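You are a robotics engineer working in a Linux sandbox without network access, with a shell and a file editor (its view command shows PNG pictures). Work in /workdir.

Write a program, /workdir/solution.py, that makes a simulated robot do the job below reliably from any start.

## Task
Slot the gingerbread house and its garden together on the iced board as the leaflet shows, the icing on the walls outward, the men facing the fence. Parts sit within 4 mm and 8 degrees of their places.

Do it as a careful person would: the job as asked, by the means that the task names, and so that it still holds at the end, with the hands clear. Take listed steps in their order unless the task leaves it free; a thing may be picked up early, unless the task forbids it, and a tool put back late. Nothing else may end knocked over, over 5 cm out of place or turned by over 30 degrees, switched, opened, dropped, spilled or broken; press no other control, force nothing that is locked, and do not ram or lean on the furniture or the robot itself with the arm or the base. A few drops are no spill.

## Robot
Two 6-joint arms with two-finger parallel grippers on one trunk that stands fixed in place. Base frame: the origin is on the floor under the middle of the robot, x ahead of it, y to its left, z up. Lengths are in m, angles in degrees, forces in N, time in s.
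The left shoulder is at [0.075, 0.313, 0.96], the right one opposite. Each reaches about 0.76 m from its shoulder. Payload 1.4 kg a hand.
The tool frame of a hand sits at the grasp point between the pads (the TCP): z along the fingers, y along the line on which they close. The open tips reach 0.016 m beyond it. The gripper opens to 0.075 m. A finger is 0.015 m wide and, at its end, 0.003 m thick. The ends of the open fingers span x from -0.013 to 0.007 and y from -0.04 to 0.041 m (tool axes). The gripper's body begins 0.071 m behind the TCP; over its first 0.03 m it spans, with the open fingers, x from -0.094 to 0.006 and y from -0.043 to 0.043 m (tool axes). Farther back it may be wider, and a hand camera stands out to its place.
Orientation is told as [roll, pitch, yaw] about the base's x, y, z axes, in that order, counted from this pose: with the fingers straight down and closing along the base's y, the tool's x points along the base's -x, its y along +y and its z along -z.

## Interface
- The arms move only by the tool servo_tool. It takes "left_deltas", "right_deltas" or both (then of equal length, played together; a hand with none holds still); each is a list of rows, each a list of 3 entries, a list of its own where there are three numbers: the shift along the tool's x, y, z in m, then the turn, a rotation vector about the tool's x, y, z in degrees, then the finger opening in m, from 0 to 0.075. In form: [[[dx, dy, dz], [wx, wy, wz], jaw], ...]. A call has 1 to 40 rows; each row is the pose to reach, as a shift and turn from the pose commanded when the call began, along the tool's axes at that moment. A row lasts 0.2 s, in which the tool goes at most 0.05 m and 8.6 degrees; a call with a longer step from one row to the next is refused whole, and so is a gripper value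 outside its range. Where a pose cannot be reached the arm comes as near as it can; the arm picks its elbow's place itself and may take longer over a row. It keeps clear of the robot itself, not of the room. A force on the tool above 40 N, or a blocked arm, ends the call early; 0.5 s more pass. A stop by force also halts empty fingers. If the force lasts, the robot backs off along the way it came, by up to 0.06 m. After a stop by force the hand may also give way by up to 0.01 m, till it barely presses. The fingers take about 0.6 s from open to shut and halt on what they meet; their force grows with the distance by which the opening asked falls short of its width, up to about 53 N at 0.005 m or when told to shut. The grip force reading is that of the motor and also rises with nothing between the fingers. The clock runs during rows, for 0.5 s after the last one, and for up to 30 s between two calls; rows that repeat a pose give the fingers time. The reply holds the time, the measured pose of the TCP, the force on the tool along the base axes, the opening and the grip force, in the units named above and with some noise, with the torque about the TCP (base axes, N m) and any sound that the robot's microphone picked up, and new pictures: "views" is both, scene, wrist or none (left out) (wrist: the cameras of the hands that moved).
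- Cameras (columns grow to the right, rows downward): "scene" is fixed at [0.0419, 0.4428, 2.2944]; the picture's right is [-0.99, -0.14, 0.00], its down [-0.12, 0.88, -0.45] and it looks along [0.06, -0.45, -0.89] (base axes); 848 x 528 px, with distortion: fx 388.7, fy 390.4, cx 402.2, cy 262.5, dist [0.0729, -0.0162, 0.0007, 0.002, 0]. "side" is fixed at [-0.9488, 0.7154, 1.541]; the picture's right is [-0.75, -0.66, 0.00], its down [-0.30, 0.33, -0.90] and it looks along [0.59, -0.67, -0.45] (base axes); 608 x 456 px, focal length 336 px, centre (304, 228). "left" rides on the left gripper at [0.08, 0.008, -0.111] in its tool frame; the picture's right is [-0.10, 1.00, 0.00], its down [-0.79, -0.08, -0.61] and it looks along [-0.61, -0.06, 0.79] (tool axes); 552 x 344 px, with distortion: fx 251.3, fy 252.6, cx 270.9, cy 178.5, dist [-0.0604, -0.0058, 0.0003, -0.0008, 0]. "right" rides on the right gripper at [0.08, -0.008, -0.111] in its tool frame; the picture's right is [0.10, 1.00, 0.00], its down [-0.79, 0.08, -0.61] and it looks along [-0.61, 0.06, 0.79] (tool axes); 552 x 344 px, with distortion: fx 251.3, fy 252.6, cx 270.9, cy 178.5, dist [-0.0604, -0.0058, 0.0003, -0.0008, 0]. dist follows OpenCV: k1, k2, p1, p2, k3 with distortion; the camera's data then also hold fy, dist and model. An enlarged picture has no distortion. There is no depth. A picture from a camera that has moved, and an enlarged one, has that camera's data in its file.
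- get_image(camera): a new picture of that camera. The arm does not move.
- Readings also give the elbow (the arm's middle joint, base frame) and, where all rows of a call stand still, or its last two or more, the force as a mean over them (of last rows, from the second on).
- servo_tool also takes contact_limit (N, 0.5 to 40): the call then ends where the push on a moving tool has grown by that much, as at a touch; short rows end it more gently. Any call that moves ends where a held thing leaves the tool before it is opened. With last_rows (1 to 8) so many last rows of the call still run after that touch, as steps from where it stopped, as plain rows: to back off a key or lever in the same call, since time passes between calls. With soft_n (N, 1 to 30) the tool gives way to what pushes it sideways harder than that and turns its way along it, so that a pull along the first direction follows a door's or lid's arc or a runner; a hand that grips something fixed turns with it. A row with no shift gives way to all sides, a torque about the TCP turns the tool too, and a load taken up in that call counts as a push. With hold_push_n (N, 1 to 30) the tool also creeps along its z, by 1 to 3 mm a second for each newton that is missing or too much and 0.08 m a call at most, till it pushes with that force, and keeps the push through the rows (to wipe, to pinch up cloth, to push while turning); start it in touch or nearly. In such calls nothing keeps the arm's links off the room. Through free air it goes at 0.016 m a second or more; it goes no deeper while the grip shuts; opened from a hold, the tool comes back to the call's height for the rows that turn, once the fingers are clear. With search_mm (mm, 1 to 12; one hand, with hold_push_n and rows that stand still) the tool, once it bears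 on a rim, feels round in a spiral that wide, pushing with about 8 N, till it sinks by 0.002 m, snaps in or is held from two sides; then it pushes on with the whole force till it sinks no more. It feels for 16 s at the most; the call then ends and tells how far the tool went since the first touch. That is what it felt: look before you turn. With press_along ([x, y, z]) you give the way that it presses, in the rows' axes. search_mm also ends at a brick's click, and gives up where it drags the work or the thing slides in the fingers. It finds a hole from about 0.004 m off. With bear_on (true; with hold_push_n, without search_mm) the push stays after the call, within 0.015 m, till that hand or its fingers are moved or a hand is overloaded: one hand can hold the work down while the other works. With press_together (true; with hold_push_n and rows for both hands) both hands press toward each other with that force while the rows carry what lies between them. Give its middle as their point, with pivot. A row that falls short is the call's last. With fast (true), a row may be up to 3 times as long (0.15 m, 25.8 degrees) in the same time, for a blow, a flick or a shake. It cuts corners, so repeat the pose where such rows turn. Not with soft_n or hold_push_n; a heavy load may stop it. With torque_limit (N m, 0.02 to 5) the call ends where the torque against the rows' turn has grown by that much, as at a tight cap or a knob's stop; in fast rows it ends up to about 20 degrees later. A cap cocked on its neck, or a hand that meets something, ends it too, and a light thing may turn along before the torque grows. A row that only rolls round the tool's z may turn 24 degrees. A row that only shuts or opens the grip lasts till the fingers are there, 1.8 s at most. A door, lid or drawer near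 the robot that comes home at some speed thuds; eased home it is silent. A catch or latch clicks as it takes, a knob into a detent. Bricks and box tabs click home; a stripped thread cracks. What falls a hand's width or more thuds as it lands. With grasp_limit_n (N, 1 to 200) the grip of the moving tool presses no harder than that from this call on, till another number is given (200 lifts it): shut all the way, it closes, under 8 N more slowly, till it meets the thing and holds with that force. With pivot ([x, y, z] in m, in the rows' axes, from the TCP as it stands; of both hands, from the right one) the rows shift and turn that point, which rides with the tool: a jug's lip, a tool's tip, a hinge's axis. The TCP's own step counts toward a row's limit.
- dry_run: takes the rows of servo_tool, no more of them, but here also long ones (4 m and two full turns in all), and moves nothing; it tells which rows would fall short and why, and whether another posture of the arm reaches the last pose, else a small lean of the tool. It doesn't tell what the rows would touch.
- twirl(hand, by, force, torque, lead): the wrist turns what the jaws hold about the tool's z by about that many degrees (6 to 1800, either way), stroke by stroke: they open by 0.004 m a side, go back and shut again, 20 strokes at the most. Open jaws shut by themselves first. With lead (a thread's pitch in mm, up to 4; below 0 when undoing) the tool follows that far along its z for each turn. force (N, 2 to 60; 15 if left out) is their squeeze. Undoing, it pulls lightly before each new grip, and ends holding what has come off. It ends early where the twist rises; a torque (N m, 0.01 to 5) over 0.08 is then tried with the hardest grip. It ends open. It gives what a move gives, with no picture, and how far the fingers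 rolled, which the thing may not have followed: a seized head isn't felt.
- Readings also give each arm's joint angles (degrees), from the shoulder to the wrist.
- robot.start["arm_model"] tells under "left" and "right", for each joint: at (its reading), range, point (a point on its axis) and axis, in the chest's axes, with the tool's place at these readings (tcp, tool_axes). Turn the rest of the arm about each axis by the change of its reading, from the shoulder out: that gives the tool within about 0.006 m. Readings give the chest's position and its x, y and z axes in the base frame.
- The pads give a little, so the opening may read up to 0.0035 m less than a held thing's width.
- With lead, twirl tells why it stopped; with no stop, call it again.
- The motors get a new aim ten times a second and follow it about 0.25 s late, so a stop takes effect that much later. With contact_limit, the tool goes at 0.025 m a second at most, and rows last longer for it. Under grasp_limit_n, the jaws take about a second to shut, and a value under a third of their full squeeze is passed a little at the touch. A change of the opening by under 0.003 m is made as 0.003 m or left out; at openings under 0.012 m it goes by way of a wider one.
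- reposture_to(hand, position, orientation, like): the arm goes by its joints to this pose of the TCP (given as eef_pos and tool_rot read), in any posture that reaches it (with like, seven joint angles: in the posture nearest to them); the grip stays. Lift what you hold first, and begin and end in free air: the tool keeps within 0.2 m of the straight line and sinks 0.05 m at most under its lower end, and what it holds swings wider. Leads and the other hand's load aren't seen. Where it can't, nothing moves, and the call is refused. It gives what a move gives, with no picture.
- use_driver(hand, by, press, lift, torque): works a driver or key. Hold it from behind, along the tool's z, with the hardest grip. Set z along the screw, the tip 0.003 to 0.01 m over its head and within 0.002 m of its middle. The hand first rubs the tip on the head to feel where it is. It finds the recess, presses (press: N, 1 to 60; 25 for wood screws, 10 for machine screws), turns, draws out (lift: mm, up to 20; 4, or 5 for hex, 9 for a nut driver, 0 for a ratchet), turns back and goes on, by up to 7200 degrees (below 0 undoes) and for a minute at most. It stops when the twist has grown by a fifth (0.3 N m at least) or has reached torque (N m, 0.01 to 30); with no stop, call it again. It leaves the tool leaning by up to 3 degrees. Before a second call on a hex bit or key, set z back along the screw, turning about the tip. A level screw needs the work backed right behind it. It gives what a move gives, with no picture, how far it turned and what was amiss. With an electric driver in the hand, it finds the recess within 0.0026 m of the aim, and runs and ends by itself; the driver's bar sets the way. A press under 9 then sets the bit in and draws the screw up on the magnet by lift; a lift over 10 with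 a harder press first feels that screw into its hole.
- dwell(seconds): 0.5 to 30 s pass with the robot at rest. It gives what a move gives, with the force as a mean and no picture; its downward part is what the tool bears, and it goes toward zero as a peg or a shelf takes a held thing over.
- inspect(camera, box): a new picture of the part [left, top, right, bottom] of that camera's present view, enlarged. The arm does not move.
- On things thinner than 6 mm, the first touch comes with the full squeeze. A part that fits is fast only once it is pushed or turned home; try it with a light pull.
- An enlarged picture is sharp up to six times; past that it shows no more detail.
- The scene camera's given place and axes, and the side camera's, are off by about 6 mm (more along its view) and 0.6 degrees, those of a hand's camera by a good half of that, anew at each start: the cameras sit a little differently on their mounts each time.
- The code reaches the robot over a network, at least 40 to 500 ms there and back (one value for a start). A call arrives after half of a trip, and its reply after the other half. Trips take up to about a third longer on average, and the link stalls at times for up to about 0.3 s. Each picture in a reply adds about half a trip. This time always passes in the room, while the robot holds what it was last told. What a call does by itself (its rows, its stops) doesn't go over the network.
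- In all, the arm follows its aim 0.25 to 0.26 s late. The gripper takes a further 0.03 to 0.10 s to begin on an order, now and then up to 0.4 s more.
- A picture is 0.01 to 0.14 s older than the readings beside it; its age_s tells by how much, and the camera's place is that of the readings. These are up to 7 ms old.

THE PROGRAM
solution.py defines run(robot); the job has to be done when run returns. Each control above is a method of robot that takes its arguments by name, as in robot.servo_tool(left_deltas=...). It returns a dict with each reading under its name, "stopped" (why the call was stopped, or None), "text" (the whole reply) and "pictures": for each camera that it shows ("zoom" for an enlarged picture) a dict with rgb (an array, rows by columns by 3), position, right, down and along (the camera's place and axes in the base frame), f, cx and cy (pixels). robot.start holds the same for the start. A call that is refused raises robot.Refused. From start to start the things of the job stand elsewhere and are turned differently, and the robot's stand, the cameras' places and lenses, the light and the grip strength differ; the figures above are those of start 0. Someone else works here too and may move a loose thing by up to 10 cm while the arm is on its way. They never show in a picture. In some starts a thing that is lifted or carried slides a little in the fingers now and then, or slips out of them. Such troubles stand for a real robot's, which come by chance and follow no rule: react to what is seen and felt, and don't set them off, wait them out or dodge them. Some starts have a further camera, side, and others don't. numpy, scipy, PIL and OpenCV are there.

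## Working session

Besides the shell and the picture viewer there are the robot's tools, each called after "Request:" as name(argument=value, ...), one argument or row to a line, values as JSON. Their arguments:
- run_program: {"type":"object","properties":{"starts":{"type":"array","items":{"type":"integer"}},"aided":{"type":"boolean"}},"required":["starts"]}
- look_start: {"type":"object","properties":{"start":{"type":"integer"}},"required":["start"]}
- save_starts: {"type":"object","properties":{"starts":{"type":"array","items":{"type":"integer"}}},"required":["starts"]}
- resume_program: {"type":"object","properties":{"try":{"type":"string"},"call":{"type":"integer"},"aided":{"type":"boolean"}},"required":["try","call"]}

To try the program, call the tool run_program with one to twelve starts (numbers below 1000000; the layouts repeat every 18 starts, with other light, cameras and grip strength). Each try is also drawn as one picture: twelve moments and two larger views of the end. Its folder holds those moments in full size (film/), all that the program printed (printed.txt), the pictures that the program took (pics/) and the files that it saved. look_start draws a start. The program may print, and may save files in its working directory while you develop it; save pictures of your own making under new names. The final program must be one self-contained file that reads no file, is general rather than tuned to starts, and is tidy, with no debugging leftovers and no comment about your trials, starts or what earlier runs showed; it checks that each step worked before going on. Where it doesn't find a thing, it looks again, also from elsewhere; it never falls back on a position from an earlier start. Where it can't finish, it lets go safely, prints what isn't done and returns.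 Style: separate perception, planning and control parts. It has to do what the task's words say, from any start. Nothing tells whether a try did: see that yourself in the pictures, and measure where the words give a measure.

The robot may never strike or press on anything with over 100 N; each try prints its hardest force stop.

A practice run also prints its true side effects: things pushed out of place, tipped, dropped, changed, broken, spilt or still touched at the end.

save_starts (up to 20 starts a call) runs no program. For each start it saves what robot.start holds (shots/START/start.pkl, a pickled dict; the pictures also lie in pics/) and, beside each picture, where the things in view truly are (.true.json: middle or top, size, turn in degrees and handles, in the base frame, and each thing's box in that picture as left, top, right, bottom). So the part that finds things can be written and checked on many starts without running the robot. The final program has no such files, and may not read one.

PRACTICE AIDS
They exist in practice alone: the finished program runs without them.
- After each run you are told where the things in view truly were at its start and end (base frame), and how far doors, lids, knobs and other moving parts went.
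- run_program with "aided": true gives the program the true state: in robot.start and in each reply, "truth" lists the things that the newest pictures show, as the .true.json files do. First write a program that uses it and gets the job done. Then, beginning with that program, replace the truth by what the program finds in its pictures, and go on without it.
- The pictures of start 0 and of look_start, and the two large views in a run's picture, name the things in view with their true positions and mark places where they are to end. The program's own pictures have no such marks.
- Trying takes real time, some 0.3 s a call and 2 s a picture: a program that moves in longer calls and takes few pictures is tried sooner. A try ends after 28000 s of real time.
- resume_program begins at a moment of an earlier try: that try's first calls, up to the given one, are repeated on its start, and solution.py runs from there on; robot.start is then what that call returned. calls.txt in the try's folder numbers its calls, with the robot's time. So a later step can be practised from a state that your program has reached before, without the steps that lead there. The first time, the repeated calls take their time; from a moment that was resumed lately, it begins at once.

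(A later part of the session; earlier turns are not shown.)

```bash
cd /workdir && cat src/d_world.py
```

```text
class Estimator:
    """Kalman filter over the arms' joint offsets, the table's height, and the places of the board and the racks."""

    ARM_NOISE = spread(1.3, 0.25)

    def __init__(self, arms, slabs):
        self.arms, self.slabs = arms, slabs
        self.rows = {arm: slice(1 + 6 * k, 7 + 6 * k) for k, arm in enumerate(arms)}
        self.rows.update({slab: slice(13 + 3 * k, 16 + 3 * k) for k, slab in enumerate(slabs)})
        self.state = np.r_[TABLE_HEIGHT, np.zeros(12 + 3 * len(slabs))]
        self.covariance = np.diag(np.r_[0.015, np.full(12, 3 * DEG), np.zeros(3 * len(slabs))] ** 2)

    @property
    def table(self):
        return self.state[0]

    def _slab_pose(self, state, slab):
        x, y, yaw = state[self.rows[slab]]
        return pose(x, y, state[0] + slab.height, yaw)

    def _expect(self, state, arm, slab):
        """The tool's pose in the slab's frame, and its slopes by the state."""
        poses = [inverse(self._slab_pose(trial, slab)) @ tool_pose(arm.side, arm.links + trial[self.rows[arm]])
                 for trial in np.vstack([state, state + 1e-5 * np.eye(len(state))])]
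        return poses[0], np.array([gap(poses[0], T) for T in poses[1:]]).T / 1e-5

    def doubt(self, arm, slab):
        """Six standard deviations of the tool's pose relative to the slab."""
        slopes = self._expect(self.state, arm, slab)[1]
        return np.sqrt(np.diag(slopes @ self.covariance @ slopes.T) + self.ARM_NOISE ** 2)

    def loosen(self, slab, shift, turn):
        """The slab is about where its body is now, but may have moved by so much more."""
        rows = self.rows[slab]
        self.state[rows] = *slab.local[:2, 3], yaw_of(slab.local)
        self.covariance[rows, rows] += np.diag([shift, shift, turn]) ** 2

    def update(self, arm, slab, covariance):
        """Take in the tool's pose relative to the slab, as a picture has just shown it."""
        seen = inverse(slab.world) @ arm.tool.world
        noise = covariance + np.diag(self.ARM_NOISE ** 2)
        state = self.state
        for number in range(4):
            expected, slopes = self._expect(state, arm, slab)
            surprise = gap(expected, seen) + slopes @ (state - self.state)
            weight = np.linalg.inv(slopes @ self.covariance @ slopes.T + noise)
            if number == 0 and surprise @ weight @ surprise > 22:
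                self.loosen(slab, 0.03, 0.2)
                state = self.state
                continue
            gain = self.covariance @ slopes.T @ weight
            state = self.state + gain @ surprise
        self.state, self.covariance = state, self.covariance - gain @ slopes @ self.covariance
        for each in self.slabs:
            each.local = self._slab_pose(state, each)
        for each in self.arms:
            each.offsets = state[self.rows[each]]
            each.reckon()
        arm.correct(slab.world @ seen)


class World:
    """What the robot knows of the things on the table."""

    def __init__(self, arms):
        self.arms = arms
        self.board = Slab("board", BOARD, 24, BOARD_HANDLES)
        self.racks = {hand: Slab(hand + " rack", RACKS[hand], 17, np.multiply(RACK_HANDLES, [side, 1, 1, 1]))
                      for hand, side in SIDES.items()}
        self.slabs = [self.board, *self.racks.values()]
        self.cradle = Body("cradle", CRADLE, None, self.racks["right"])
        self.parts = kit_parts()
        for part in self.parts:
            if part.seat is not None:
                part.parent, part.local = self.racks[part.hand], part.home
        self.estimator = Estimator(list(arms.values()), self.slabs)
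        self.front, self.back, self.unseen = 0.3, 0.62, 0.15

    @property
    def table(self):
        return self.estimator.table

    def other(self, arm):
        return next(each for each in self.arms.values() if each is not arm)

    def holder(self, part):
        return next((arm for arm in self.arms.values() if arm.load is part), None)

    def note_extent(self):
        """All things are found: the table is free between the fronts and the backs of the slabs, and a bit beyond."""
        for slab in self.slabs:
            slab.lay_at = slab.world
        along = np.concatenate([apply(slab.world, slab.shape.sparse)[:, 0] for slab in self.slabs])
        self.front = min(apply(rack.world, rack.shape.sparse)[:, 0].min() for rack in self.racks.values())
        self.back, self.unseen = along.max() + 0.07, 0

    def scene(self):
        return [body for body in self.slabs + self.parts if body.found] + [arm.tool for arm in self.arms.values()]

    def group(self, slab):
        """The slab and the parts that sit in it."""
        return [slab, *(part for part in self.parts if part.parent is slab and part.seat is not None)]

    def support(self, point):
        """The slab under a point, or None."""
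        return next((slab for slab in self.slabs if slab.found and slab.covers(point)), None)

    def nearest_slab(self, point):
        return min((slab for slab in self.slabs if slab.found),
                   key=lambda slab: slab.shape.distance(apply(inverse(slab.world), [point]))[0])

    def floor(self, point):
        slab = self.support(point)
        return self.table + (slab.height if slab else 0)

    def over_floor(self, eye, point, height):
        """The place on the line from an eye through a point that is so high above what lies under it."""
        for slab in (*self.slabs, None):
            level = self.table + (slab.height if slab else 0) + height
            place = eye + (point - eye) * (level - eye[2]) / (point[2] - eye[2])
            if slab is None or self.support(place) is slab:
                return place

    def front_of(self, hand):
        """The middle of the front of a hand's rack, where the loose parts belong."""
        return apply(self.racks[hand].world, np.array([45 * SIDES[hand], -170, 0]) * MM)

    def at_home(self, part):
        return any(near(T, part.world, 8, 10) for T in self.racks[part.hand].world @ part.home @ part.kind.turns)

    def lose(self, part):
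        """All that is known of a part now is where it was last."""
        if self.holder(part) is not None:
            self.holder(part).load = None
        part.hang_on(None)
        part.found, part.seat, part.lost_at = False, None, part.middle

    def upon(self, part):
        """The parts on the board that have to come off before this one can."""
        return [other for other in self.parts if other.fitted and part in other.covers]

    def neighbour(self, part):
        """The nearest part that is within a hand's width of this one and that nothing lies on, or None."""
        points = apply(part.world, part.shape.sparse)
        gaps = {other: other.shape.distance(apply(inverse(other.world), points)).min()
                for other in self.others(part) if not self.upon(other)}
        return min((other for other in gaps if gaps[other] < 0.05), key=gaps.get, default=None)

    def others(self, part):
        """The parts, other than this one, whose places are known."""
        return [other for other in self.parts if other.found and other is not part]


# Shares of an outline that lie on edges in a picture, and the least share of a biscuit's front that is iced.
SURE, CLEAR, LIKELY, DOUBTFUL = 0.8, 0.73, 0.58, 0.4
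ICING_SHARE = 0.04


class Eyes:
    """Takes pictures with the hands' cameras and brings the world up to date with them."""

    def __init__(self, robot, world):
        self.robot, self.world = robot, world
        self.balance = {arm: np.ones(3) for arm in world.arms.values()}
        self.latest = {}

    def picture(self, arm):
        reply = self.robot.get_image(camera=arm.name)
        self.latest[arm] = self._develop(arm, reply["pictures"][arm.name])
        return self.latest[arm]

    def enlarged(self, arm, points):
        """An enlarged picture of the part of the view that holds the points."""
        whole = self.latest[arm]
        size, pixels = np.array([whole.width, whole.height]), whole.project(points)
        pixels = np.clip(pixels, 0, size)
        half = size * np.clip(((np.ptp(pixels, axis=0) + 30) / size).max(), 0.22, 0.6) / 2
        centre = np.clip((pixels.min(0) + pixels.max(0)) / 2, half, size - half)
        reply = self.robot.inspect(camera=arm.name, box=[int(v) for v in (*(centre - half), *(centre + half))])
        return self._develop(arm, reply["pictures"]["zoom"])

    def _develop(self, arm, data):
        picture = Picture(data, arm.camera, self.balance[arm])
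        picture.block(arm.tool, arm.opening)
        return picture

    def calibrate(self, arm):
        """Find how the camera sits on the hand from the open fingers in the first picture."""
        picture = self.latest[arm] = Picture(self.robot.start["pictures"][arm.name], arm.camera)
        fingers = [Body("finger", FINGERS[side], pose(y=side * arm.opening / 2), arm.tool) for side in (-1, 1)]
        free = {arm.camera: spread((2.2, 2.2, 5), 0.2)}
        picture.block(arm.tool, None)
        start = Search(picture, arm.tool, fingers, fingers).refine(free, (3, 1.5))
        Fit([picture], fingers, free, fingers, start, reaches=(5, 3, 2, 2)).adopt()
        picture.block(arm.tool, arm.opening)

    def balance_on_board(self, arm):
        """Take the board's icing in the latest picture for white."""
        picture, grid = self.latest[arm], box_points((-0.1, -0.07, 0), (0.1, 0.07, 0), 0.01)
        pixels = picture.project(apply(self.world.board.world, grid))
        white = np.median(picture.sample(picture.rgb, pixels[picture.shows(pixels)][None])[0], axis=0)
        self.balance[arm] = self.balance[arm] * white.mean() / white

    def _fit_slab(self, arm, slab, doubt, sizes):
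        """Fit the hand's pose to a slab and to what sits in it, after a rough search at these sizes."""
        picture, bodies = self.latest[arm], self.world.group(slab)
        scene, free = list({*self.world.scene(), *bodies}), {arm.tool: doubt}
        start = Search(picture, slab, bodies, scene, 240).refine(free, sizes) if sizes else ()
        start = Fit([picture], bodies, free, scene, start, reaches=(8, 5)).poses
        free |= {part: part.kind.play / (1 if part.fitted else 2) for part in bodies[1:]}
        fit = Fit([picture], bodies, free, scene, start, reaches=(4, 3, 2, 2))
        fit.score = (fit.quality() + fit.quality(slab)) / 2
        return fit

    def _accept(self, arm, slab, fit):
        fit.adopt(arm.tool)
        self.world.estimator.update(arm, slab, fit.covariance[:6, :6])
        for body in self.world.group(slab):
            body.found = True

    def track(self, arm, slab):
        """Find a slab in the latest picture: near where it was, or else where it may have been moved to.
        Returns whether it is there."""
        doubt, fits = self.world.estimator.doubt(arm, slab), []
        for factor, sizes in ((2, ()), (2, (6, 3)), (4, (12, 6, 3))):
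            fits.append(self._fit_slab(arm, slab, factor * doubt, sizes))
            if fits[-1].score > SURE:
                break
        fit = best_of(fits)
        if fit.score < SURE and self.find(arm, slab, 0.135, 36 * DEG, fit.score + 0.1):
            return True
        if fit.score > LIKELY:
            self._accept(arm, slab, fit)
        return fit.score > LIKELY

    def find(self, arm, slab, reach, turn, least=0.0):
        """Search the latest picture for a slab, so far from where it is thought to be and turned by so much."""
        before, bodies, fits = slab.local, self.world.group(slab), {}
        turns = np.arange(-turn, turn + 1e-6, 12 * DEG)
        for _, slab.local in Search(self.latest[arm], slab, bodies, bodies).scan(reach, turns, 15 * MM, 6):
            if len(fits) < 4 or best_of(fits).score < SURE:
                fits[self._fit_slab(arm, slab, spread(20, 4), (12, 6, 3))] = slab.local
        fit = best_of(fits)
        if fit is None or fit.score < max(least, CLEAR):
            slab.local = before
            return False
        slab.local = fits[fit]
        self.world.estimator.loosen(slab, 0.1, 0.5)
        self._accept(arm, slab, fit)
        return True

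    def locate(self, arm, slab):
        self.picture(arm)
        return self.track(arm, slab)

    def _fit_lying(self, pictures, part, about, sizes):
        """Fit a part that lies about near a pose: at rest on the floor there, or aslant. Returns (score, pose)."""
        picture, frame, middle = pictures[0], Body("frame"), apply(about, part.shape.middle)
        stand_in = Body(part.name, part.shape, None, frame)
        scene = [stand_in, *(body for body in self.world.scene() if body is not part)]
        rest = max(part.kind.resting, key=lambda T: T[2, :3] @ about[2, :3])
        height, yaw = apply(rest, part.shape.middle)[2], yaw_of(about @ inverse(rest))
        level = pose(*self.world.over_floor(picture.eye, middle, height) - height * UP, yaw)
        found = []
        for frame.local, start, free, bonus, search in (
                (level, level @ rest, spread((10, 10, 1), (0.3, 0.3, 10)), 0.07, True),
                (pose(*middle, yaw), about, spread(9, (8, 8, 10)), 0, True),
                (pose(*middle, yaw), about, spread(6, 6), 0, False)):
            stand_in.local = inverse(frame.local) @ start
            rough = Search(picture, frame, [stand_in], scene).refine({frame: free}, sizes) if search else ()
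            fit = Fit(pictures, [stand_in], {frame: free}, scene, rough)
            T = fit.poses[frame] @ stand_in.local
            points = apply(T, part.shape.sparse)
            shown = max((each.shows(each.project(points)) & ~each.hides(points, scene[1:])).mean() for each in pictures)
            found.append(((fit.score + bonus) * rising(shown, 0.1, 0.4), T))
            if found[0][0] > 0.97:
                break
        return highest(found)

    def find_loose(self, arm, part, centre, reach):
        """Search the latest picture for a part that lies about. Returns whether it is there."""
        picture, frame, found = self.latest[arm].without(self.world.others(part)), Body("frame"), []
        for stance in part.kind.stances:
            stand_in, rough = Body(part.name, part.shape, stance, frame), []
            for bearing in range(0, 360, 60):
                frame.local = pose(*centre[:2], self.world.floor(centre), bearing * DEG)
                search = Search(picture, frame, [stand_in], [stand_in])
                rough += search.scan(reach, np.arange(-25, 26, 10) * DEG, 7 * MM, 2)
            found += [self._fit_lying([picture], part, T @ stance, (6, 3)) for _, T in ranked(rough)[:5]]
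            if found and highest(found)[0] > SURE:
                break
        distinct = []
        for score, T in ranked(found):
            if score > DOUBTFUL and not any(near(T, each, 10, 15) for each in distinct):
                distinct.append(T)
        return self.refit_loose(arm, part, distinct[:3])

    def refit_loose(self, arm, part, poses, earlier=()):
        """Find a part that lies about near one of some poses, from the latest picture, an enlarged one and earlier
        ones. Returns whether it is there."""
        found = [(0,)]
        for T in poses:
            picture = self.enlarged(arm, apply(T, part.shape.sparse))
            found.append((*self._fit_lying([picture, self.latest[arm], *earlier], part, T, (9, 6, 3)), picture))
            if found[-1][0] > 0.96:
                break
        if highest(found)[0] < LIKELY:
            return False
        _, T, picture = highest(found)
        part.parent, part.local, part.found, part.seat = None, T, True, None
        part.hang_on(self.world.support(part.middle))
        if part.kind.one_sided and self._turned_round(picture, part):
            part.local = part.local @ pose(yaw=np.pi)
        return True

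    def _turned_round(self, picture, part):
        """Whether a picture shows icing on what is taken for the back of a part, or none on its front."""
        facing = unit(apply(inverse(part.world), picture.eye) - part.shape.middle)[1]
        points = box_points(*part.shape.box * [1, 0, 1], MM)
        points = points[part.shape.distance(points) < -0.003] + [0, np.sign(facing) * THICK * MM / 2, 0]
        points = apply(part.world, points)
        pixels = picture.project(points)
        shown = picture.shows(pixels) & ~picture.hides(points, self.world.others(part))
        if abs(facing) < 0.4 or shown.mean() < 0.75:
            return False
        iced = (picture.sample(picture.share(GINGER), pixels[None, shown]) < 0.5).mean() > ICING_SHARE
        return iced == (facing > 0)

    def refit_held(self, arm, part):
        """Look at a part that the other hand holds, and correct by that where this hand is."""
        picture, scene, free = self.picture(arm), self.world.scene(), {arm.tool: spread(4, 1)}
        start = Search(picture, part, [part], scene).refine(free, (5, 3))
        fit = best_of(Fit([picture], [part], free, scene, each) for each in ((), start))
        if fit.score > LIKELY:
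            arm.correct(fit.poses[arm.tool])

    def _fit_seated(self, pictures, part, free, stances):
        """The best fit of a part in its seat: from where it was, or else from one of some poses near the seat."""
        scene = self.world.scene()
        fits = [Fit(pictures, [part], {part: free}, scene, expected={part: part.seat}, reaches=(5, 3, 2, 2))]
        fits[0].score += 0.03
        for T in stances if fits[0].score < 0.9 else ():
            fits.append(Fit(pictures, [part], {part: free}, scene, {part: part.seat @ T}, {part: part.seat @ T},
                            (5, 3, 2, 2)))
        return best_of(fits)

    def refit_seated(self, arm, part):
        """Refine the pose of a part in its seat from the latest picture. Returns whether it is there."""
        fit = Fit([self.latest[arm]], [part], {part: part.kind.play}, self.world.scene())
        if fit.score > DOUBTFUL:
            fit.adopt()
        return fit.score > DOUBTFUL

    def examine(self, arm, part):
        """Look closely at a part in its seat, where it may also lean or stand too high. Returns how well it is seen."""
        kind, pictures = part.kind, [self.latest[arm], self.enlarged(arm, apply(part.world, part.shape.sparse))]
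        free = np.hypot(kind.play, spread((1, 1, 2), 1.5) * (kind.play > 0))
        fit = self._fit_seated(pictures, part, free, [np.eye(4), *kind.leanings(), *kind.hangings()])
        if fit.score > DOUBTFUL:
            fit.adopt()
        return fit.score

    def confirm(self, arm, part):
        """Whether the latest picture leaves no doubt that a part sits well."""
        before = part.local
        if self.examine(arm, part) > CLEAR and part.sits():
            return True
        part.local = before
        return False

    def align(self, arm, watcher, part, slab):
        """Find a slab and how the held part sits in the fingers, from its own hand and from the other one.
        Returns whether the slab is there."""
        viewers = [each for each in (watcher, arm) if each is not None]
        located = {each: inverse(slab.world) @ each.tool.world for each in viewers if self.locate(each, slab)}
        if not located:
            return False
        for each, T in located.items():
            each.correct(slab.world @ T)
        pictures, scene = [self.latest[each] for each in viewers], self.world.scene()
        slip = spread((0.3, 0.7, 0.3), (0.8, 0.3, 0.8))
        if watcher is not None:
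            pictures.insert(0, self.enlarged(watcher, apply(part.world, part.shape.sparse)))
            slip = arm.pinch.slip
        fits = [Fit(pictures, [part], {arm.hold: slip}, scene)]
        fits[0].score += 0.05
        for factor, sizes in ((1, (5, 3)), (2.5, (9, 5, 3))) if watcher is not None else ():
            if best_of(fits).score < SURE:
                start = Search(pictures[0], arm.hold, [part], scene).refine({arm.hold: factor * slip}, sizes)
                fits.append(Fit(pictures, [part], {arm.hold: slip}, scene, start))
        seen, group = best_of(fits), self.world.group(slab)
        trusted = seen.score > DOUBTFUL
        for support in (each for each in part.rests_on if each in group):
            fit = self._fit_seated(pictures, support, support.kind.play, [np.eye(4), *support.kind.leanings(1)])
            if fit.score > DOUBTFUL:
                fit.adopt()
        free = {each.tool: self.world.estimator.doubt(each, slab) for each in viewers}
        free |= {arm.hold: slip * trusted} | {each: each.kind.play for each in group[1:]}
        fit = Fit(pictures, [part, *group] if trusted else group, free, scene, seen.poses if trusted else (),
                  reaches=(3, 2))
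        fit.adopt(arm.hold, *(each for each in part.rests_on if each in group and fit.quality(each) > DOUBTFUL))
        for each in viewers:
            each.correct(fit.poses[each.tool])
        return True
```

```bash
cd /workdir && cat src/e_planning.py
```

```text
# ======================================================================================
# Planning
# ======================================================================================

# The room that a travelling hand keeps, and how much farther than usual it backs off from the other hand.
TRAVEL_ROOM, PASSING = 0.025, 0.03
MEETING_TURN = 60 * DEG
BERTHS = {GRIPPER: 0.04, TRUNK.shape: 0.012}
# The arms reach every slot of a rack at this x or nearer, and of the board when it lies about like this.
# Racks that are closer in than this y make room for it, but by no more than their leeway.
RACK_X, RACK_Y, RACK_LEEWAY = 0.5, {"left": 0.29, "right": -0.33}, 0.038
BOARD_X, BOARD_Y, BOARD_YAW = 0.368, -0.05, -72 * DEG

# An arm's hold on a part: `pose` is that of the tool in the part's frame, `opening` that of the fingers before it.
Grip = collections.namedtuple("Grip", "score arm pinch pose opening")


def best_first(scores, work_out):
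    """The best of some options, each of which scores at most so much. `work_out(number)` gives an option as a tuple
    that begins with its true score, or None if it will not do."""
    best = None
    for number in np.argsort(-scores):
        if scores[number] <= (best[0] if best else -np.inf):
            break
        best = highest([best, work_out(number)])
    return best


def farther(way, by):
    return way + by * unit(way)


def sway(points):
    """By how much more a tilt of the hand swings points on it than it does the finger tips."""
    return np.clip(1 - points[:, 2] / 0.025, 1, 4)


class Planner:
    """Chooses grips, viewpoints and routes that the arms can reach and that keep clear of everything."""

    def __init__(self, world):
        self.world, self.random = world, np.random.default_rng(0)
        self.hands = [arm.tool for arm in world.arms.values()]

    def room(self, points, skip=(), more=()):
        """How far each point is from the nearest thing, the table or the back of the work area; 4 cm at most."""
        world, flat = self.world, points.reshape(-1, 3)
        height = flat[:, 2] - world.table
        room = np.minimum(height - world.unseen, world.back + height / 4 - flat[:, 0]).clip(max=0.04)
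        for body in [*world.scene(), world.cradle, TRUNK, *more]:
            if body not in skip:
                local, (low, high) = apply(inverse(body.world), flat), body.shape.box
                outside, berth = np.maximum(low - local, local - high), BERTHS.get(body.shape, 0)
                near = np.flatnonzero((outside < room[:, None] + berth).all(1))
                if len(near):
                    distance = outside[near].max(1) if isinstance(body, Slab) else body.shape.distance(local[near])
                    room[near] = np.minimum(room[near], distance - berth)
        return room.reshape(points.shape[:-1])

    def ease(self, poses, points, skip, least=0.0):
        """The least room, beyond `least`, that points on the tool have at these poses, for how much they sway."""
        return ((self.room(apply(poses, points), [*skip, *self.hands]) - least) / sway(points)).min()

    def _clear(self, T, opening, lift, skip, least):
        """The ease that a hand has at a pose and on its way from there along `lift`."""
        return self.ease(shifted(np.array([T] * 3), np.outer([0, 0.4, 1], lift)), gripper_points(opening), skip, least)

    @staticmethod
    def _reach(arm, poses, lift):
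        """The arm's margin at poses of the tool and on its way from them along `lift`."""
        return np.minimum(arm.margin(arm.solve(poses)), arm.margin(arm.solve(shifted(poses, lift))))

    def free_arms(self, first):
        return sorted((arm for arm in self.world.arms.values() if arm.load is None), key=lambda arm: arm.name != first)

    # ---- taking a part and putting it in ----

    def _placing(self, arm, part, grips, goals, least):
        """For each goal and each grip, what it costs to get the part there; infinite where the margin is too small."""
        places = goals[:, None] @ grips
        margin = self._reach(arm, places, goals[0, :3, 2] * part.kind.rise)
        travel = np.abs(arm.solve(places) - arm.solve(part.world @ grips)).sum(-1)
        upright = goals[:, None, :3, 2] @ goals[0, :3, 2]
        return np.where(margin > least, np.maximum(16 - margin, 0) + 0.5 * travel + 30 * (1 - upright), np.inf)

    def choose_goal(self, arm, part, grip, goals, leeway=0):
        """Of the goals for a part in this grip, the best that the arm reaches: (score, number), or None."""
        pinch, rise = part.kind.pinch, goals[0, :3, 2] * part.kind.rise
        scores = -self._placing(arm, part, grip[None], goals, 2 - leeway)[:, 0]

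        def work_out(number):
            room = self._clear(goals[number] @ grip, pinch.openings[-1], rise, [part], pinch.room - 2 * leeway * MM)
            return (scores[number] - 1200 * max(0.005 - room, 0), number) if room > 0 else None
        return best_first(scores, work_out)

    def widest(self, part, pinch, T, least):
        """The widest opening with which the fingers have room at a pose and on their way to it, or None."""
        lift = part.world[:3, :3] @ pinch.clear
        if self._clear(T, pinch.width, lift, [part], least) > 0:
            return next((each for each in pinch.openings if self._clear(T, each, lift, [part], least) > 0), None)

    def choose_grip(self, arm, part, pinch, sequel, costs=0):
        """The best grip of a pinch for taking a part, or None. `sequel(pose)` tells what a grip costs later on, as a
        tuple that begins with a score of -costs at most, or None if the grip leads nowhere."""
        picks = part.world @ pinch.grips
        margin = np.minimum(arm.margin(arm.solve(picks)), self._reach(arm, picks, part.world[:3, :3] @ pinch.clear) + 3)
        scores = np.where((margin > 2) & (picks[:, 2, 2] < 0.2), np.minimum(margin, 16) - pinch.costs, -np.inf)

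        def work_out(number):
            opening = self.widest(part, pinch, picks[number], pinch.room)
            later = opening and sequel(pinch.grips[number])
            return later and Grip(scores[number] + later[0], arm, pinch, pinch.grips[number], opening)
        return best_first(scores - costs, work_out)

    def placing_grip(self, arm, part, goals):
        pinch = part.kind.pinch
        return self.choose_grip(arm, part, pinch, lambda grip: self.choose_goal(arm, part, grip, goals),
                                self._placing(arm, part, pinch.grips, goals, 2).min(0))

    def direct_grip(self, part, goals):
        """A grip that takes a part and also puts it at one of the goals, by its own hand if that can. Or None."""
        return next(filter(None, (self.placing_grip(arm, part, goals) for arm in self.free_arms(part.hand))), None)

    def any_grip(self, part, goals=None):
        """A grip that takes a part, or None. With goals, one from which it can be brought into a grip for them."""
        def sequel(arm, pinch, grip):
            if part.lies or goals is None:
                return (0,)
            takings = next(self._takings(part, Grip(0, arm, pinch, grip, None), goals), None)
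            return takings and takings[0]
        return highest(self.choose_grip(arm, part, pinch, functools.partial(sequel, arm, pinch))
                       for arm in self.free_arms(part.hand) for pinch in part.kind.pinches)

    # ---- changing the grip ----

    @staticmethod
    def _between_hands(A, first, B, second, axes=np.eye(3)):
        """The ease between two open hands at these poses in their pinches, as one or the other comes or goes."""
        points, tree = gripper_points(first.openings[0]), gripper_tree(second.openings[0])
        ways = farther(first.clear, PASSING), -farther(second.clear, PASSING)
        poses = shifted(np.array([A] * 5), np.vstack([np.zeros(3), *ways, *np.divide(ways, 3)]) @ axes.T)
        distance, nearest = tree.query(apply(inverse(B) @ poses, points), distance_upper_bound=0.06)
        return (distance / np.maximum(sway(points), sway(tree.data).take(nearest, mode="clip"))).min()

    def _takings(self, part, given, goals):
        """The grips in which the other hand can take a part from a given grip, as a ranked list for each pinch.
        First come those for putting it in at one of the goals. Then, if the giving hand can do that, those that
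        leave it the top of the part, or else those that leave it the foot."""
        taker, (own, *others) = self.world.other(given.arm), part.kind.pinches
        if not any(self.choose_goal(given.arm, part, grip, goals) for grip in own.grips[::3]):
            others.sort(key=lambda each: -each.way[2])
        for rank, pinch in enumerate([own, *others]):
            poses, costs = pinch.grips[::2], pinch.costs[::2]
            costs = costs + (self._placing(taker, part, poses, goals, 2).min(0) / 3 if pinch is own else 4 + 4 * rank)
            eases = ((self._between_hands(given.pose, given.pinch, poses[k], pinch), k)
                     for k in np.argsort(costs)[:36] if costs[k] < np.inf)
            grips = ranked(Grip(700 * min(ease - 0.015, 0) - costs[k], taker, pinch, poses[k], pinch.openings[0])
                           for ease, k in eases if ease > 0.006)
            suits = (grip for grip in grips if pinch is not own or self.choose_goal(taker, part, grip.pose, goals))
            grips = list(itertools.islice(suits, 8))
            if grips:
                yield grips

    def _meeting(self, part, given, taken):
        """The best pose in the air between the arms for a part to go from one grip to another: (score, pose, taken)."""
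        grips, count = (given, taken), 30000
        poses = np.array([np.eye(4)] * count)
        poses[:, :3, :3] = Rotation.from_quat(self.random.standard_normal((count, 4))).as_matrix()
        poses[:, :3, 3] = self.random.uniform([0.3, -0.1, 0.16], [0.42, 0.1, 0.3], (count, 3)) + self.world.table * UP
        poses, margins = poses @ pose(*-part.shape.middle), np.full(count, 16.0)
        for _, arm, pinch, grip, _ in grips:
            reach = self._reach(arm, poses @ grip, poses[:, :3, :3] @ farther(pinch.clear, PASSING))
            usable = (reach > 8) & (np.abs(arm.solve(poses @ grip)[:, 0]) < MEETING_TURN)
            poses, margins = poses[usable], np.minimum(margins, reach)[usable]
        joints = {grip.arm: grip.arm.solve(poses @ grip.pose) for grip in grips}
        first, second = (forearm(arm.side, angles) for arm, angles in joints.items())
        apart = np.linalg.norm(first[:, :, None] - second[:, None], axis=-1).min((1, 2), initial=1)
        travel = sum(np.abs(angles - arm.joints).sum(1) for arm, angles in joints.items())
        scores = np.where(apart > 0.13, taken.score + margins - 1.5 * travel, -np.inf)
        scores[np.argsort(-scores)[60:]] = -np.inf

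        def work_out(number):
            T = poses[number]
            A, B = (tool_pose(arm.side, angles[number] - arm.offsets) for arm, angles in joints.items())
            by_motors = self._between_hands(A, given.pinch, B, taken.pinch, T[:3, :3])
            points = np.vstack([part.shape.sparse, *(apply(each.pose, gripper_points(each.opening)) for each in grips)])
            if by_motors > 0.004 and self.room(apply(T, points), [part, *self.hands]).min() > TRAVEL_ROOM:
                return scores[number] - 1000 * max(0.008 - by_motors, 0), T, taken
        return best_first(scores, work_out)

    def choose_meeting(self, giver, goals):
        """A pose of the held part in the air and the grip in which the other hand takes it there: if it can be,
        one for the goals, or one from which the part can be handed back for them."""
        part = giver.load
        given = Grip(0, giver, giver.pinch, inverse(giver.held), giver.pinch.openings[0])

        def leads_on(meeting):
            grip = meeting[2]
            return grip.pinch is part.kind.pinch or any(each.pinch is part.kind.pinch and self._meeting(part, grip, each)
                                                        for each in next(self._takings(part, grip, goals), ()))
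        for grips in self._takings(part, given, goals):
            meetings = ranked(filter(None, (self._meeting(part, given, grip) for grip in grips)))
            if meetings:
                return next(filter(leads_on, meetings), meetings[0])[1:]
        raise Setback("there is no way to hand it over")

    def choose_layover(self, arm, goals):
        """A place on the arm's rack where it can lay the held part down, to take it again for one of the goals."""
        part, rack, best = arm.load, self.world.racks[arm.name], None
        there = copy.copy(part)
        there.parent = rack
        for there.local in (shifted(placed(arm.side * x, y, 0, yaw), part.home[2, 3] * UP)
                            for y in (-160, -30, -90, -190) for x in (30, 90, -20) for yaw in range(0, 360, 30)):
            if self.room(apply(there.world, part.shape.sparse), [part, rack, *self.hands]).min() > 0.015:
                goal = self.choose_goal(arm, part, inverse(arm.held), there.world @ part.kind.turns)
                grip = goal and self.placing_grip(arm, there, goals)
                best = highest([best, grip and (goal[0] + grip.score, there.local)])
            if best and best[0] > 8:
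                break
        if best is None:
            raise Setback("there is no place to take a new grip on it")
        return best[1]

    def choose_spot(self, arm):
        """A pose of the tool that leaves the held part just over a free piece of a rack, or else of the table."""
        world, count, points = self.world, 2500, self.hand_points(arm)
        poses, (left, right) = self._tilted_poses(count), (world.front_of(hand)[1] for hand in SIDES)
        poses[:, :2, 3] = self.random.uniform([0.33, right - 0.06], [0.54, left + 0.06], (count, 2))
        floors = [world.support(T[:3, 3]) for T in poses]
        heights = 0.003 - apply(poses, points)[..., 2].min(1)
        poses[:, 2, 3] = heights + [world.floor(T[:3, 3]) for T in poses]
        costs = [0.05 if slab is None else np.inf if slab is world.board else 0 for slab in floors]
        scores = np.where(self._reach(arm, poses, UP * 0.05) > 8, -heights - costs, -np.inf)

        def work_out(number):
            room = self.room(apply(shifted(poses[number], UP * 0.03), points), [arm.load, *self.hands]).min()
            return (scores[number] - 4 * max(0.03 - room, 0), poses[number]) if room > 0.014 else None
        spot = best_first(scores, work_out)
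        if spot is None:
            raise Setback("there is no room to put it down")
        return spot[1]

    def _tilted_poses(self, count):
        """Poses of the tool at the origin, at random, with the fingers more or less down."""
        angles = self.random.uniform([-25, -60, -180], [25, 25, 180], (count, 3))
        poses = np.array([FINGERS_DOWN] * count)
        poses[:, :3, :3] = Rotation.from_euler("xyz", angles, degrees=True).as_matrix() @ FINGERS_DOWN[:3, :3]
        return poses

    def choose_slant(self, seating, attempt):
        """The slant at which a held part best enters its opening; at a later attempt the next best that will do."""
        arm, part = seating.arm, seating.part
        hand, skip = self.hand_points(arm), [part, seating.slab, *part.rests_on]

        def worth(slant):
            poses = np.array([seating.slanted(slant, part.kind.entry + up, 1.25) for up in (0, 0.012)])
            margin, room = arm.margin(arm.solve(poses)).min(), self.ease(poses, hand, skip)
            seen = np.abs(slant.ways @ arm.held[0, :3]).max(initial=0)
            return min(margin, 10) + min(2 * room / MM, 10) + 4 * seen if margin > 2 and room > 0 else margin - 30
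        options = ranked((worth(slant), slant) for slant in part.kind.slants[::-1])
        usable = [slant for value, slant in options if value > options[0][0] - 8]
        return usable[attempt % len(usable)]

    # ---- sliding the board and the racks ----

    def working_place(self, slab, slack):
        """The way to a place at which the arms reach all of a slab, or None if it lies within `slack` of that."""
        world, (x, y, z), yaw = self.world, slab.world[:3, 3], yaw_of(slab.world)
        if slab is not world.board:
            hand = next(hand for hand in SIDES if world.racks[hand] is slab)
            aside = np.clip(RACK_Y[hand], *(slab.lay_at[1, 3] + np.array([-1, 1]) * RACK_LEEWAY))
            inward, outward = max(x - RACK_X, 0), max(SIDES[hand] * (aside - y), 0)
            return [pose(x - inward, y + SIDES[hand] * outward, z, yaw)] if max(inward, outward) > slack else None
        racks = list(world.racks.values())
        middles = np.linspace(*(rack.world[:3, 3] for rack in racks), 200)
        middles[:, 0], middles[:, 2] = max(BOARD_X, world.front + 0.01), z
        free = np.min([rack.shape.distance(apply(inverse(rack.world), middles)) for rack in racks], axis=0)
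        middle = middles[np.argmax(np.minimum(free, 0.178) - 0.05 * np.abs(middles[:, 1] - BOARD_Y))]
        if np.abs([x - middle[0] - 0.005, y - middle[1], 0.3 * wrap(yaw - BOARD_YAW)]).max() < slack:
            return None
        return [pose(*middle, turn) for turn in (yaw, BOARD_YAW)]

    @staticmethod
    def stages(slab, way):
        """Poses of a slab, a short step apart, from where it lies through the poses of a way."""
        poses = [slab.world]
        for goal in way:
            start = poses[-1]
            shift, turn = goal[:3, 3] - start[:3, 3], wrap(yaw_of(goal) - yaw_of(start))
            count = 1 + int(max(np.linalg.norm(shift) / 0.015, abs(turn) / (8 * DEG)))
            poses += [pose(*(start[:3, 3] + shift * k / count), yaw_of(start) + turn * k / count)
                      for k in range(1, count + 1)]
        return np.array(poses)

    def in_the_way(self, slab, stages):
        """The loose things that sliding a slab would push, drag or set rolling."""
        things = []
        for part in self.world.parts:
            if part.found and part.seat is None and part.parent in (None, *self.world.slabs) and not self.world.at_home(part):
                rides = part.shape is ROOF and part.parent is slab and part.world[2, 2] > np.cos(4 * DEG)
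                local = apply(np.linalg.inv(stages), apply(part.world, part.shape.sparse))[..., :2]
                outside = np.maximum(slab.shape.box[0, :2] - local, local - slab.shape.box[1, :2]).max(-1)
                if outside.min() < 0.015 and not rides:
                    things.append(part)
        return things

    def choose_handle(self, slab, stages):
        """An arm, its grip on a slab, the width and opening for it, and how many of the stages it can reach."""
        options = []
        for x, y, width, tips in slab.handles:
            opening = width + (0.005 if tips < 0 else 0.02)
            if tips > 0 and self.room(apply(slab.world, np.array([[x, y, tips]])), [slab])[0] > 0:
                continue
            for heading in (0, np.pi):
                for lean in np.arange(-45, 46, 7.5) * DEG:
                    grip = pose(x, y, 0, heading) @ pose(pitch=lean) @ FINGERS_DOWN
                    grip[2, 3] = tips - apply(grip, gripper_points(opening))[:, 2].min()
                    for arm in self.free_arms("left"):
                        margins = self._reach(arm, stages @ grip, UP * 0.05)
                        count = int(np.cumprod(margins > 6).sum())
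                        if count > min(3, len(stages) - 1):
                            off_centre = np.linalg.norm([x, y] - slab.shape.box[:, :2].mean(0))
                            score = (100 * count / len(stages) + min(margins[:count].min(), 20) - 0.15 * abs(lean) / DEG
                                     - 60 * off_centre + 100 * width)
                            options.append((score, arm, grip, width, opening, count))
        for _, arm, grip, width, opening, count in ranked(options):
            riders = [body for body in self.world.scene() if body.hangs_on(slab)]
            if self._clear(stages[0] @ grip, opening, UP * 0.05, [slab], 0.002) > 0 and all(
                    self._clear(T @ grip, opening, UP * 0.05, riders, 0.004) > 0 for T in stages[:count:3]):
                return arm, grip, width, opening, count
        raise Setback(f"no hand gets a hold on the {slab.name}")

    # ---- looking and moving about ----

    def choose_showing(self, arm):
        """Joint angles at which the held part hangs clear over the front of the board and faces the other hand."""
        x, y, z = self.world.board.world[:3, 3] + [-0.05, 0.07 * arm.side, 0]
        poses = np.array([pose(x, y, z + up, -arm.side * turn * DEG, -lean * DEG) @ FINGERS_DOWN
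                          for up in (0.12, 0.15, 0.18, 0.21) for lean in (10, 25, 40) for turn in (0, 25)])
        room = self.room(apply(poses, self.hand_points(arm)), [arm.load, *self.hands]).min(1)
        return arm.solve(poses[np.argmax(np.minimum(arm.margin(arm.solve(poses)), 12) + 600 * room)])

    def choose_view(self, arm, lens, points, distance, along=UP, used=(), avoid=(), backdrop=None):
        """Joint angles from which the camera sees most of the points, from about this distance, from a new side,
        as nearly as may be along a line, and with enough of a slab as a backdrop."""
        random, count, centre = self.random, 8000, points.mean(0)
        poses = self._tilted_poses(count)
        rays = unit(random.uniform([-0.6, -0.5, 1], [0.6, 0, 1], (count, 3))) * distance
        aims = apply(arm.camera.local, rays * random.uniform(0.8, 1.2, (count, 1)))
        poses[:, :3, 3] = centre - (poses[:, :3, :3] @ aims[..., None])[..., 0]
        other = self.world.other(arm)
        poses = poses[(arm.margin(arm.solve(poses)) > 7) & (arm.side * (poses[:, 1, 3] - other.tool.world[1, 3]) > 0.07)]
        poses = poses[self.apart(arm, arm.solve(poses)) > 0.04]
        hand, skip = self.hand_points(arm), [arm.tool, arm.load]
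        poses = poses[self.room(apply(poses, hand[::12]), skip, avoid).min(1, initial=1) > TRAVEL_ROOM]
        joints, cameras = arm.solve(poses), poses @ arm.camera.local
        sight = unit(centre - cameras[:, :3, 3])

        def shown(targets):
            return lens.shows(lens.pixels(apply(np.linalg.inv(cameras), targets)), 15)
        seen = shown(points)
        score = 0.5 * np.abs(sight @ along) - 0.03 * np.abs(joints - arm.joints).sum(1) - (sight[:, 2] > -0.4)
        if backdrop is not None:
            score += 0.7 * rising(shown(apply(backdrop.world, backdrop.shape.sparse)).mean(1), 0.1, 0.6)
        for earlier in used:
            score -= 0.5 * rising(sight @ unit(centre - earlier), np.cos(25 * DEG), 1)
        blockers = [body for body in self.world.scene()
                    if body not in (arm.tool, other.load) and not isinstance(body, Slab)]
        order = np.argsort(-score - seen.mean(1))[:300]
        score = [score[k] + (seen[k] & ~hidden(cameras[k, :3, 3], points, blockers)).mean() for k in order]
        for k in order[np.argsort(score)[::-1]]:
            if self.room(apply(poses[k], hand), skip, avoid).min() > TRAVEL_ROOM:
                return joints[k]
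        raise Setback("there is no place to look from")

    def apart(self, arm, joints):
        """For an array of joint angles, about how much room there is between the arm and the other one."""
        def spine(side, joints):
            hand = apply(tool_pose(side, joints), np.array([[-44, 0, -130], [-44, 0, -80], [85, 0, -122]]) * MM)
            return np.concatenate([forearm(side, joints), hand], -2)
        other = self.world.other(arm)
        offsets = spine(arm.side, joints)[:, :, None] - spine(other.side, other.joints)
        return np.linalg.norm(offsets, axis=-1).min((1, 2), initial=1) - 0.09

    @staticmethod
    def hand_points(arm):
        """Points over the gripper and over what it holds, in the tool's frame."""
        points = gripper_points(max(arm.jaw, arm.opening))[::2]
        if arm.load is None:
            return points
        return np.vstack([points, apply(arm.held, arm.load.shape.sparse)])

    def route(self, arm, goal):
        """Joint angles, a set for each row, that lead to the goal over everything in the way."""
        ends, points = np.array([arm.joints, goal]), self.hand_points(arm)
        skip = [arm.load, arm.tool]
        poses = tool_pose(arm.side, ends)
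        at_ends = apply(poses, points)
        room_at_ends = self.room(at_ends, skip)
        inward = unit((ARM_BASE * [1, arm.side, 1] - poses[:, :3, 3]) * [1, 1, 0])

        def by_way_of(shifts):
            over = arm.within_range(joint_angles(arm.side, shifted(poses, shifts)))
            path = self._rows(arm, [ends[0], *over, ends[1]])
            along = apply(tool_pose(arm.side, np.vstack([path, (path[1:] + path[:-1]) / 2])), points)
            room = self.room(along, skip)
            wanted = (room_at_ends[:, None] + 0.3 * np.linalg.norm(along - at_ends[:, None], axis=-1)).min(0)
            off_trunk = trunk_room(arm.side, np.vstack([ends, path]) - arm.offsets)
            slack = min((room - np.minimum(wanted, TRAVEL_ROOM)).min(), off_trunk.min() - min(*off_trunk[:2], 0.015))
            return (slack, path) if room.min() > min(room_at_ends.min(), 0.004) - 0.002 else None

        detours, best = [(0, 0, 0), (4, 0, 0), (3, 5, 0), (9, 0, 0), (6, 0, 5), (12, 0, 3), (10, 0, 9)], None
        for pair in sorted(itertools.product(detours, detours), key=np.sum):
            up, back, home = np.array(pair).T[..., None] / 100
            best = highest([best, by_way_of(up * UP - back * poses[:, :3, 2] + home * inward)])
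            if best and best[0] > -0.002:
                break
        for _ in range(0 if best else 100):
            best = highest([best, by_way_of(self.random.normal(0.04 * UP, 0.06, (2, 3)))])
            if best and best[0] > -0.005:
                break
        if best is None:
            raise Setback("there is no clear way")
        return best[1]

    @staticmethod
    def _rows(arm, corners):
        rows = []
        for start, end in zip(corners, corners[1:]):
            poses = tool_pose(arm.side, np.linspace(start, end, 9))
            steps = np.array([gap(A, B) for A, B in zip(poses, poses[1:])])
            count = 8 * max(np.linalg.norm(steps[:, :3], axis=1).max() / 0.03,
                            np.linalg.norm(steps[:, 3:], axis=1).max() / (6.5 * DEG))
            rows += list(np.linspace(start, end, int(count + 0.95) + 1)[1:])
        return np.array(rows + [corners[-1]])
```

```bash
cd /workdir && cat exp/trace.py; cat exp/chk.py; ls runs/030_start4 | head -20; ls runs/030_start4 | wc -l
```

```text
# ---------- development tracing (not part of the final file) ----------
import time, traceback, pickle, os
np.set_printoptions(precision=1, suppress=True, linewidth=200)
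LOG = open('log.txt', 'w', buffering=1); DEV = dict(t=0, n=0, B=None, goal=None, calls=0, depth=0)
_print = print
def log(*a): _print('%5.0f' % DEV['t'], ' ' * DEV['depth'], *a, file=LOG)
def mmdeg(s): return '[%s]' % ' '.join('%.1f' % v for v in np.r_[s[:3] / MM, s[3:] / DEG])
def overlay(pic, contours, name, k=2):
    im = cv2.resize(np.clip(pic.rgb, 0, 255).astype('u1'), None, fx=k, fy=k, interpolation=cv2.INTER_CUBIC)
    for c in contours:
        if c.picture is pic and len(c.points):
            for p, m, s, cr in zip(c.pixels(), c.misfit(), c.strength, c.crease):
                col = ((0, 200, 255) if cr else (0, 255, 0)) if s > 0.1 and abs(m) < 1.3 else (255, 0, 255)
                cv2.circle(im, (int((p[0] * k - .5) * 16), int((p[1] * k - .5) * 16)), 16, col, -1, cv2.LINE_AA, 4)
    cv2.imwrite('o_%s.jpg' % name, im[:, :, ::-1], [1, 85])
def traced(cls, name, after=None, before=None):
    f = getattr(cls, name)
    def g(self, *a, **k):
        names = ' '.join(x.name for x in a if hasattr(x, 'name'))
        if before: log('>', name, names); before(self, *a)
        t = time.process_time(); DEV['depth'] += 1
        try: r = f(self, *a, **k)
        finally: DEV['depth'] -= 1
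        if after:
            s = after(self, r, *a)
            if s is not None: log(name, names, s, '(%.1fs)' % (time.process_time() - t) if time.process_time() - t > .6 else '')
        return r
    setattr(cls, name, g)
_fit_init = Fit.__init__
def fit_init(self, pictures, *a, **k): _fit_init(self, pictures, *a, **k); DEV['fit'] = self; self.pictures = pictures; self.pic_list = pictures
Fit.__init__ = fit_init
_enl = Eyes.enlarged
def enlarged(self, arm, points): DEV['zoom'] = _enl(self, arm, points); return DEV['zoom']
Eyes.enlarged = enlarged
def shot(arm, tag, extra=()):
    DEV['n'] += 1; B = DEV['B']; scene = B.world.scene(); z = DEV.get('zoom')
    for pic, end in ((B.eyes.latest[arm], ''), (z, '_z')):
        if pic is None or pic.camera is not arm.camera: continue
        cs = [Contour(pic, b, scene) for b in scene if b.shape is not GRIPPER]
        for c in cs: c.match(3)
        overlay(pic, cs, '%03d_%s%s' % (DEV['n'], tag, end))
        if end: DEV['zoom'] = None
    return '#%d' % DEV['n']
def err(arm):
    if arm.load is None or DEV['goal'] is None: return None
    return mmdeg(gap(DEV['slab'].world @ DEV['goal'], arm.load.world))
def slabs(s): return '%.3f %.3f %.1f' % (*s.world[:2, 3], yaw_of(s.world) / DEG)
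_read = Arm.read
import re
def read(self, reply):
    if reply is not DEV.get('reply') and 'text' in reply:
        odd = [l for l in reply['text'].splitlines() if not re.match(r'(time_s|left_|right_|chest|picture|(left|right) joints allow|$)', l)]
        if odd and DEV['B']: log('TEXT', odd)
    _read(self, reply); DEV['t'] = reply['time_s']; DEV['calls'] += 1; DEV['reply'] = reply
Arm.read = read
traced(Eyes, '_fit_slab', lambda s, r, *a: DEV.setdefault('q', []).append('%.2f' % r.score))
traced(Eyes, '_fit_lying', lambda s, r, *a: DEV.setdefault('q', []).append('%.2f' % r[0]))
_best = best_of
def best_of(fits):
    f = _best(fits); DEV['best'] = f.score if f else 0; return f
def quals(): return ','.join(DEV.pop('q', []))
traced(Eyes, 'track', lambda s, r, arm, slab: '%s %s %s res %s' % (r, quals(), slabs(slab), mmdeg(to_step(arm.residual))) + ('' if r else shot(arm, 'track')))
traced(Eyes, 'find', lambda s, r, arm, slab, *a: '%s %s %s %s %s' % (r, quals(), slabs(slab), arm.offsets / DEG, shot(arm, 'find')))
traced(Eyes, 'find_loose', lambda s, r, arm, part, *a: '%s %s %s z%.3f %s' % (r, quals(), slabs(part), part.world[2, 3], shot(arm, 'loose')))
traced(Eyes, 'refit_loose', lambda s, r, arm, part, *a: '%s %s mid %s yaw %.0f up %s %s' % (r, quals(), part.middle / MM, yaw_of(part.world) / DEG, part.world[2, :3] * 100, shot(arm, 'refit')))
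traced(Eyes, '_turned_round', lambda s, r, *a: '%s' % r)
traced(Eyes, 'refit_held', lambda s, r, arm, part: '%.2f res %s %s' % (DEV['best'], mmdeg(to_step(arm.residual)), shot(arm, 'held')))
traced(Eyes, 'refit_seated', lambda s, r, arm, part: '%s %.2f %s %s' % (r, DEV['fit'].score, mmdeg(gap(part.seat, part.local)), '' if r else shot(arm, 'refit')))
traced(Eyes, 'examine', lambda s, r, arm, part: '%.2f %s %s %s' % (r, mmdeg(np.r_[part.misplacement()]), 'sits' if part.sits() else 'OFF', shot(arm, 'exam')))
traced(Eyes, 'align', lambda s, r, arm, w, part, *a: '%s %.2f hold %s %s %s %s' % (r, DEV['fit'].quality(part) if part in DEV['fit'].tallies else -1, mmdeg(to_step(arm.hold.local)), ' '.join(mmdeg(gap(p.seat, p.local)) for p in part.rests_on if p.fitted), shot(arm, 'align'), shot(w, 'watch') if w else ''))
traced(Seating, 'set_straight', lambda s, r, *a: mmdeg(gap(s.tool(s.height()), s.arm.tool.world)))
traced(Builder, 'verify', None, lambda s, *a: None)
traced(Seating, 'enter', lambda s, r: '%s corner %s aim %s' % (s.height() < 0.01, s.offset() / MM, s.aim[:2] / MM))
traced(Arm, 'push', lambda s, r, *a: err(s))
traced(Arm, 'line', lambda s, r, *a: err(s))
traced(Arm, 'shut', lambda s, r, *a: '%.1f' % (s.opening / MM))
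traced(Arm, 'set_jaw', lambda s, r, *a: '%.1f' % (s.opening / MM))
def pname(k, p): return 'std' if p is k.pinch else ('edge%d' if p.dip else 'face%d') % k.pinches.index(p)
def gname(part, r): return r and '%s %s score %.1f lean %.0f open %.0f' % (r.arm.name, pname(part.kind, r.pinch), r.score, np.arccos(min(1, -r.pose[:3, 2] @ r.pinch.way)) / DEG, r.opening / MM)
traced(Builder, 'grasp', None, lambda s, part, r: log('  grip', gname(part, r)))
traced(Planner, 'choose_meeting', lambda s, r, g, *a: gname(g.load, r[1]))
traced(Builder, 'hand_over', lambda s, r, *a: 'done', lambda s, *a: None)
traced(Builder, 'review', lambda s, r: [p.name for p in r], lambda s: None)
traced(Builder, 'find', lambda s, r, *a: 'done', lambda s, *a: None)
traced(Planner, 'choose_view', lambda s, r, *a: '')
traced(Seating, 'work_home', lambda s, r: r, lambda s: None)
traced(Builder, 'bring_over', lambda s, r, st: DEV.update(goal=st.goal, slab=st.slab))
traced(Builder, 'let_go', lambda s, r, *a: DEV.update(goal=None))
traced(Builder, 'recover', lambda s, r: DEV.update(goal=None))
traced(Builder, 'carry', lambda s, r, *a: 'done', lambda s, *a: None)
traced(Builder, 'slide', lambda s, r, slab, way: slabs(slab), lambda s, slab, way: log('  from', slabs(slab), 'to', way[-1][:2, 3] * 1e3))
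traced(Planner, 'choose_handle', lambda s, r, *a: '%s %s lean %.0f n %d' % (r[0].name, r[1][:3, 3] * 1e3, np.arcsin(r[1][2, 0]) / DEG, r[4]))
def print(*a): _print(*a); log('PRINT', *a)
SN = open('snaps.pkl', 'wb')
class Counted:
    def __init__(s, r): s.r, s.n, s.start, s.Refused = r, 0, r.start, r.Refused
    def __getattr__(s, name):
        def f(**k):
            s.n += 1; r = getattr(s.r, name)(**k)
            if name in ('get_image', 'inspect'): DEV['pic'] = s.n; snap('pic', call=s.n, cam=k['camera'], zoom=name == 'inspect')
            return r
        return f
def snap(tag, **k): pickle.dump(dict(tag=tag, t=DEV['t'], n=DEV['n'], at=DEV['B'].eyes.robot.n, s=snap_take(DEV['B']), **k), SN); SN.flush()
traced(Builder, 'grasp', None, lambda s, part, *a: snap('pick', part=part.name))
def run(robot):
    robot = Counted(robot); B = DEV['B'] = Builder(robot); t0 = time.time()
    try: main(B)
    except Exception: log(traceback.format_exc()); print(traceback.format_exc().splitlines()[-1])
    print('t %.0f calls %d real %.0f cpu %.0f' % (DEV['t'], DEV['calls'], time.time() - t0, time.process_time()), 'fitted:', ''.join('0?1'[int(p.fitted) + int(p.fitted and p.sits())] for p in B.world.parts))
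def main(B):
    undone = B.build(); B.tidy_up(); print('undone', [p.name for p in undone])
JL = []
_follow = Arm.follow
def follow(self, path):
    m0 = self.motors.copy(); j0 = self.joints.copy(); way = _follow(self, path)
    JL.append(dict(t=DEV['t'], h=self.name, m0=m0, m=self.motors.copy(), c=self.command.copy(), way=way, want=path[-1] - j0, miss=self.joints - path[-1], n=len(path), load=self.load is not None, lag=self.lag.copy()))
    pickle.dump(JL, open('joints.pkl', 'wb')); return way
Arm.follow = follow
traced(Seating, 'allow_for_slide', lambda s, r: '%s %s' % (r, mmdeg(to_step(s.arm.hold.local))))
"stdin lines: name: bx by yaw | x y pairs (mm) in truth order; prints errors in the board frame after refining the board's pose"
import sys,numpy as np
N='dg wg lw rw door st tt lm rm lf rf lp rp lr rr'.split()
G=np.array([(0,4),(0,76),(-40,40),(40,40),(19,-17),(-108,35),(-108,35),(-70,-45),(108,20),(-88,-90),(88,-90),(-28,-90),(28,-90),(-42.6,40),(42.6,40)],float)
for l in sys.stdin:
    if ':' not in l: continue
    n,v=l.split(':'); v=np.array(v.replace('|',' ').split(),float); b=v[:2]; P=v[3:].reshape(-1,2)
    def err(a): c,s=np.cos(a),np.sin(a); return (P-b)@np.array([[c,-s],[s,c]])-G
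    a=min(np.radians(v[2]+np.linspace(-.5,.5,21)),key=lambda a:np.minimum((err(a)**2).sum(1),4).sum()); E=err(a); d=np.hypot(*E.T)
    print(n,'max %.1f'%d.max(),' '.join('%s(%.1f,%.1f)'%(k,*e) for k,e,x in zip(N,E,d) if x>1.9))
calls.txt
film
film.png
joints.pkl
log.txt
o_001_find.jpg
o_002_find.jpg
o_003_find.jpg
o_004_find.jpg
o_005_refit.jpg
o_005_refit_z.jpg
o_006_loose.jpg
o_007_refit.jpg
o_007_refit_z.jpg
o_008_refit.jpg
o_008_refit_z.jpg
o_009_loose.jpg
o_010_refit.jpg
o_010_refit_z.jpg
o_011_refit.jpg
215
```

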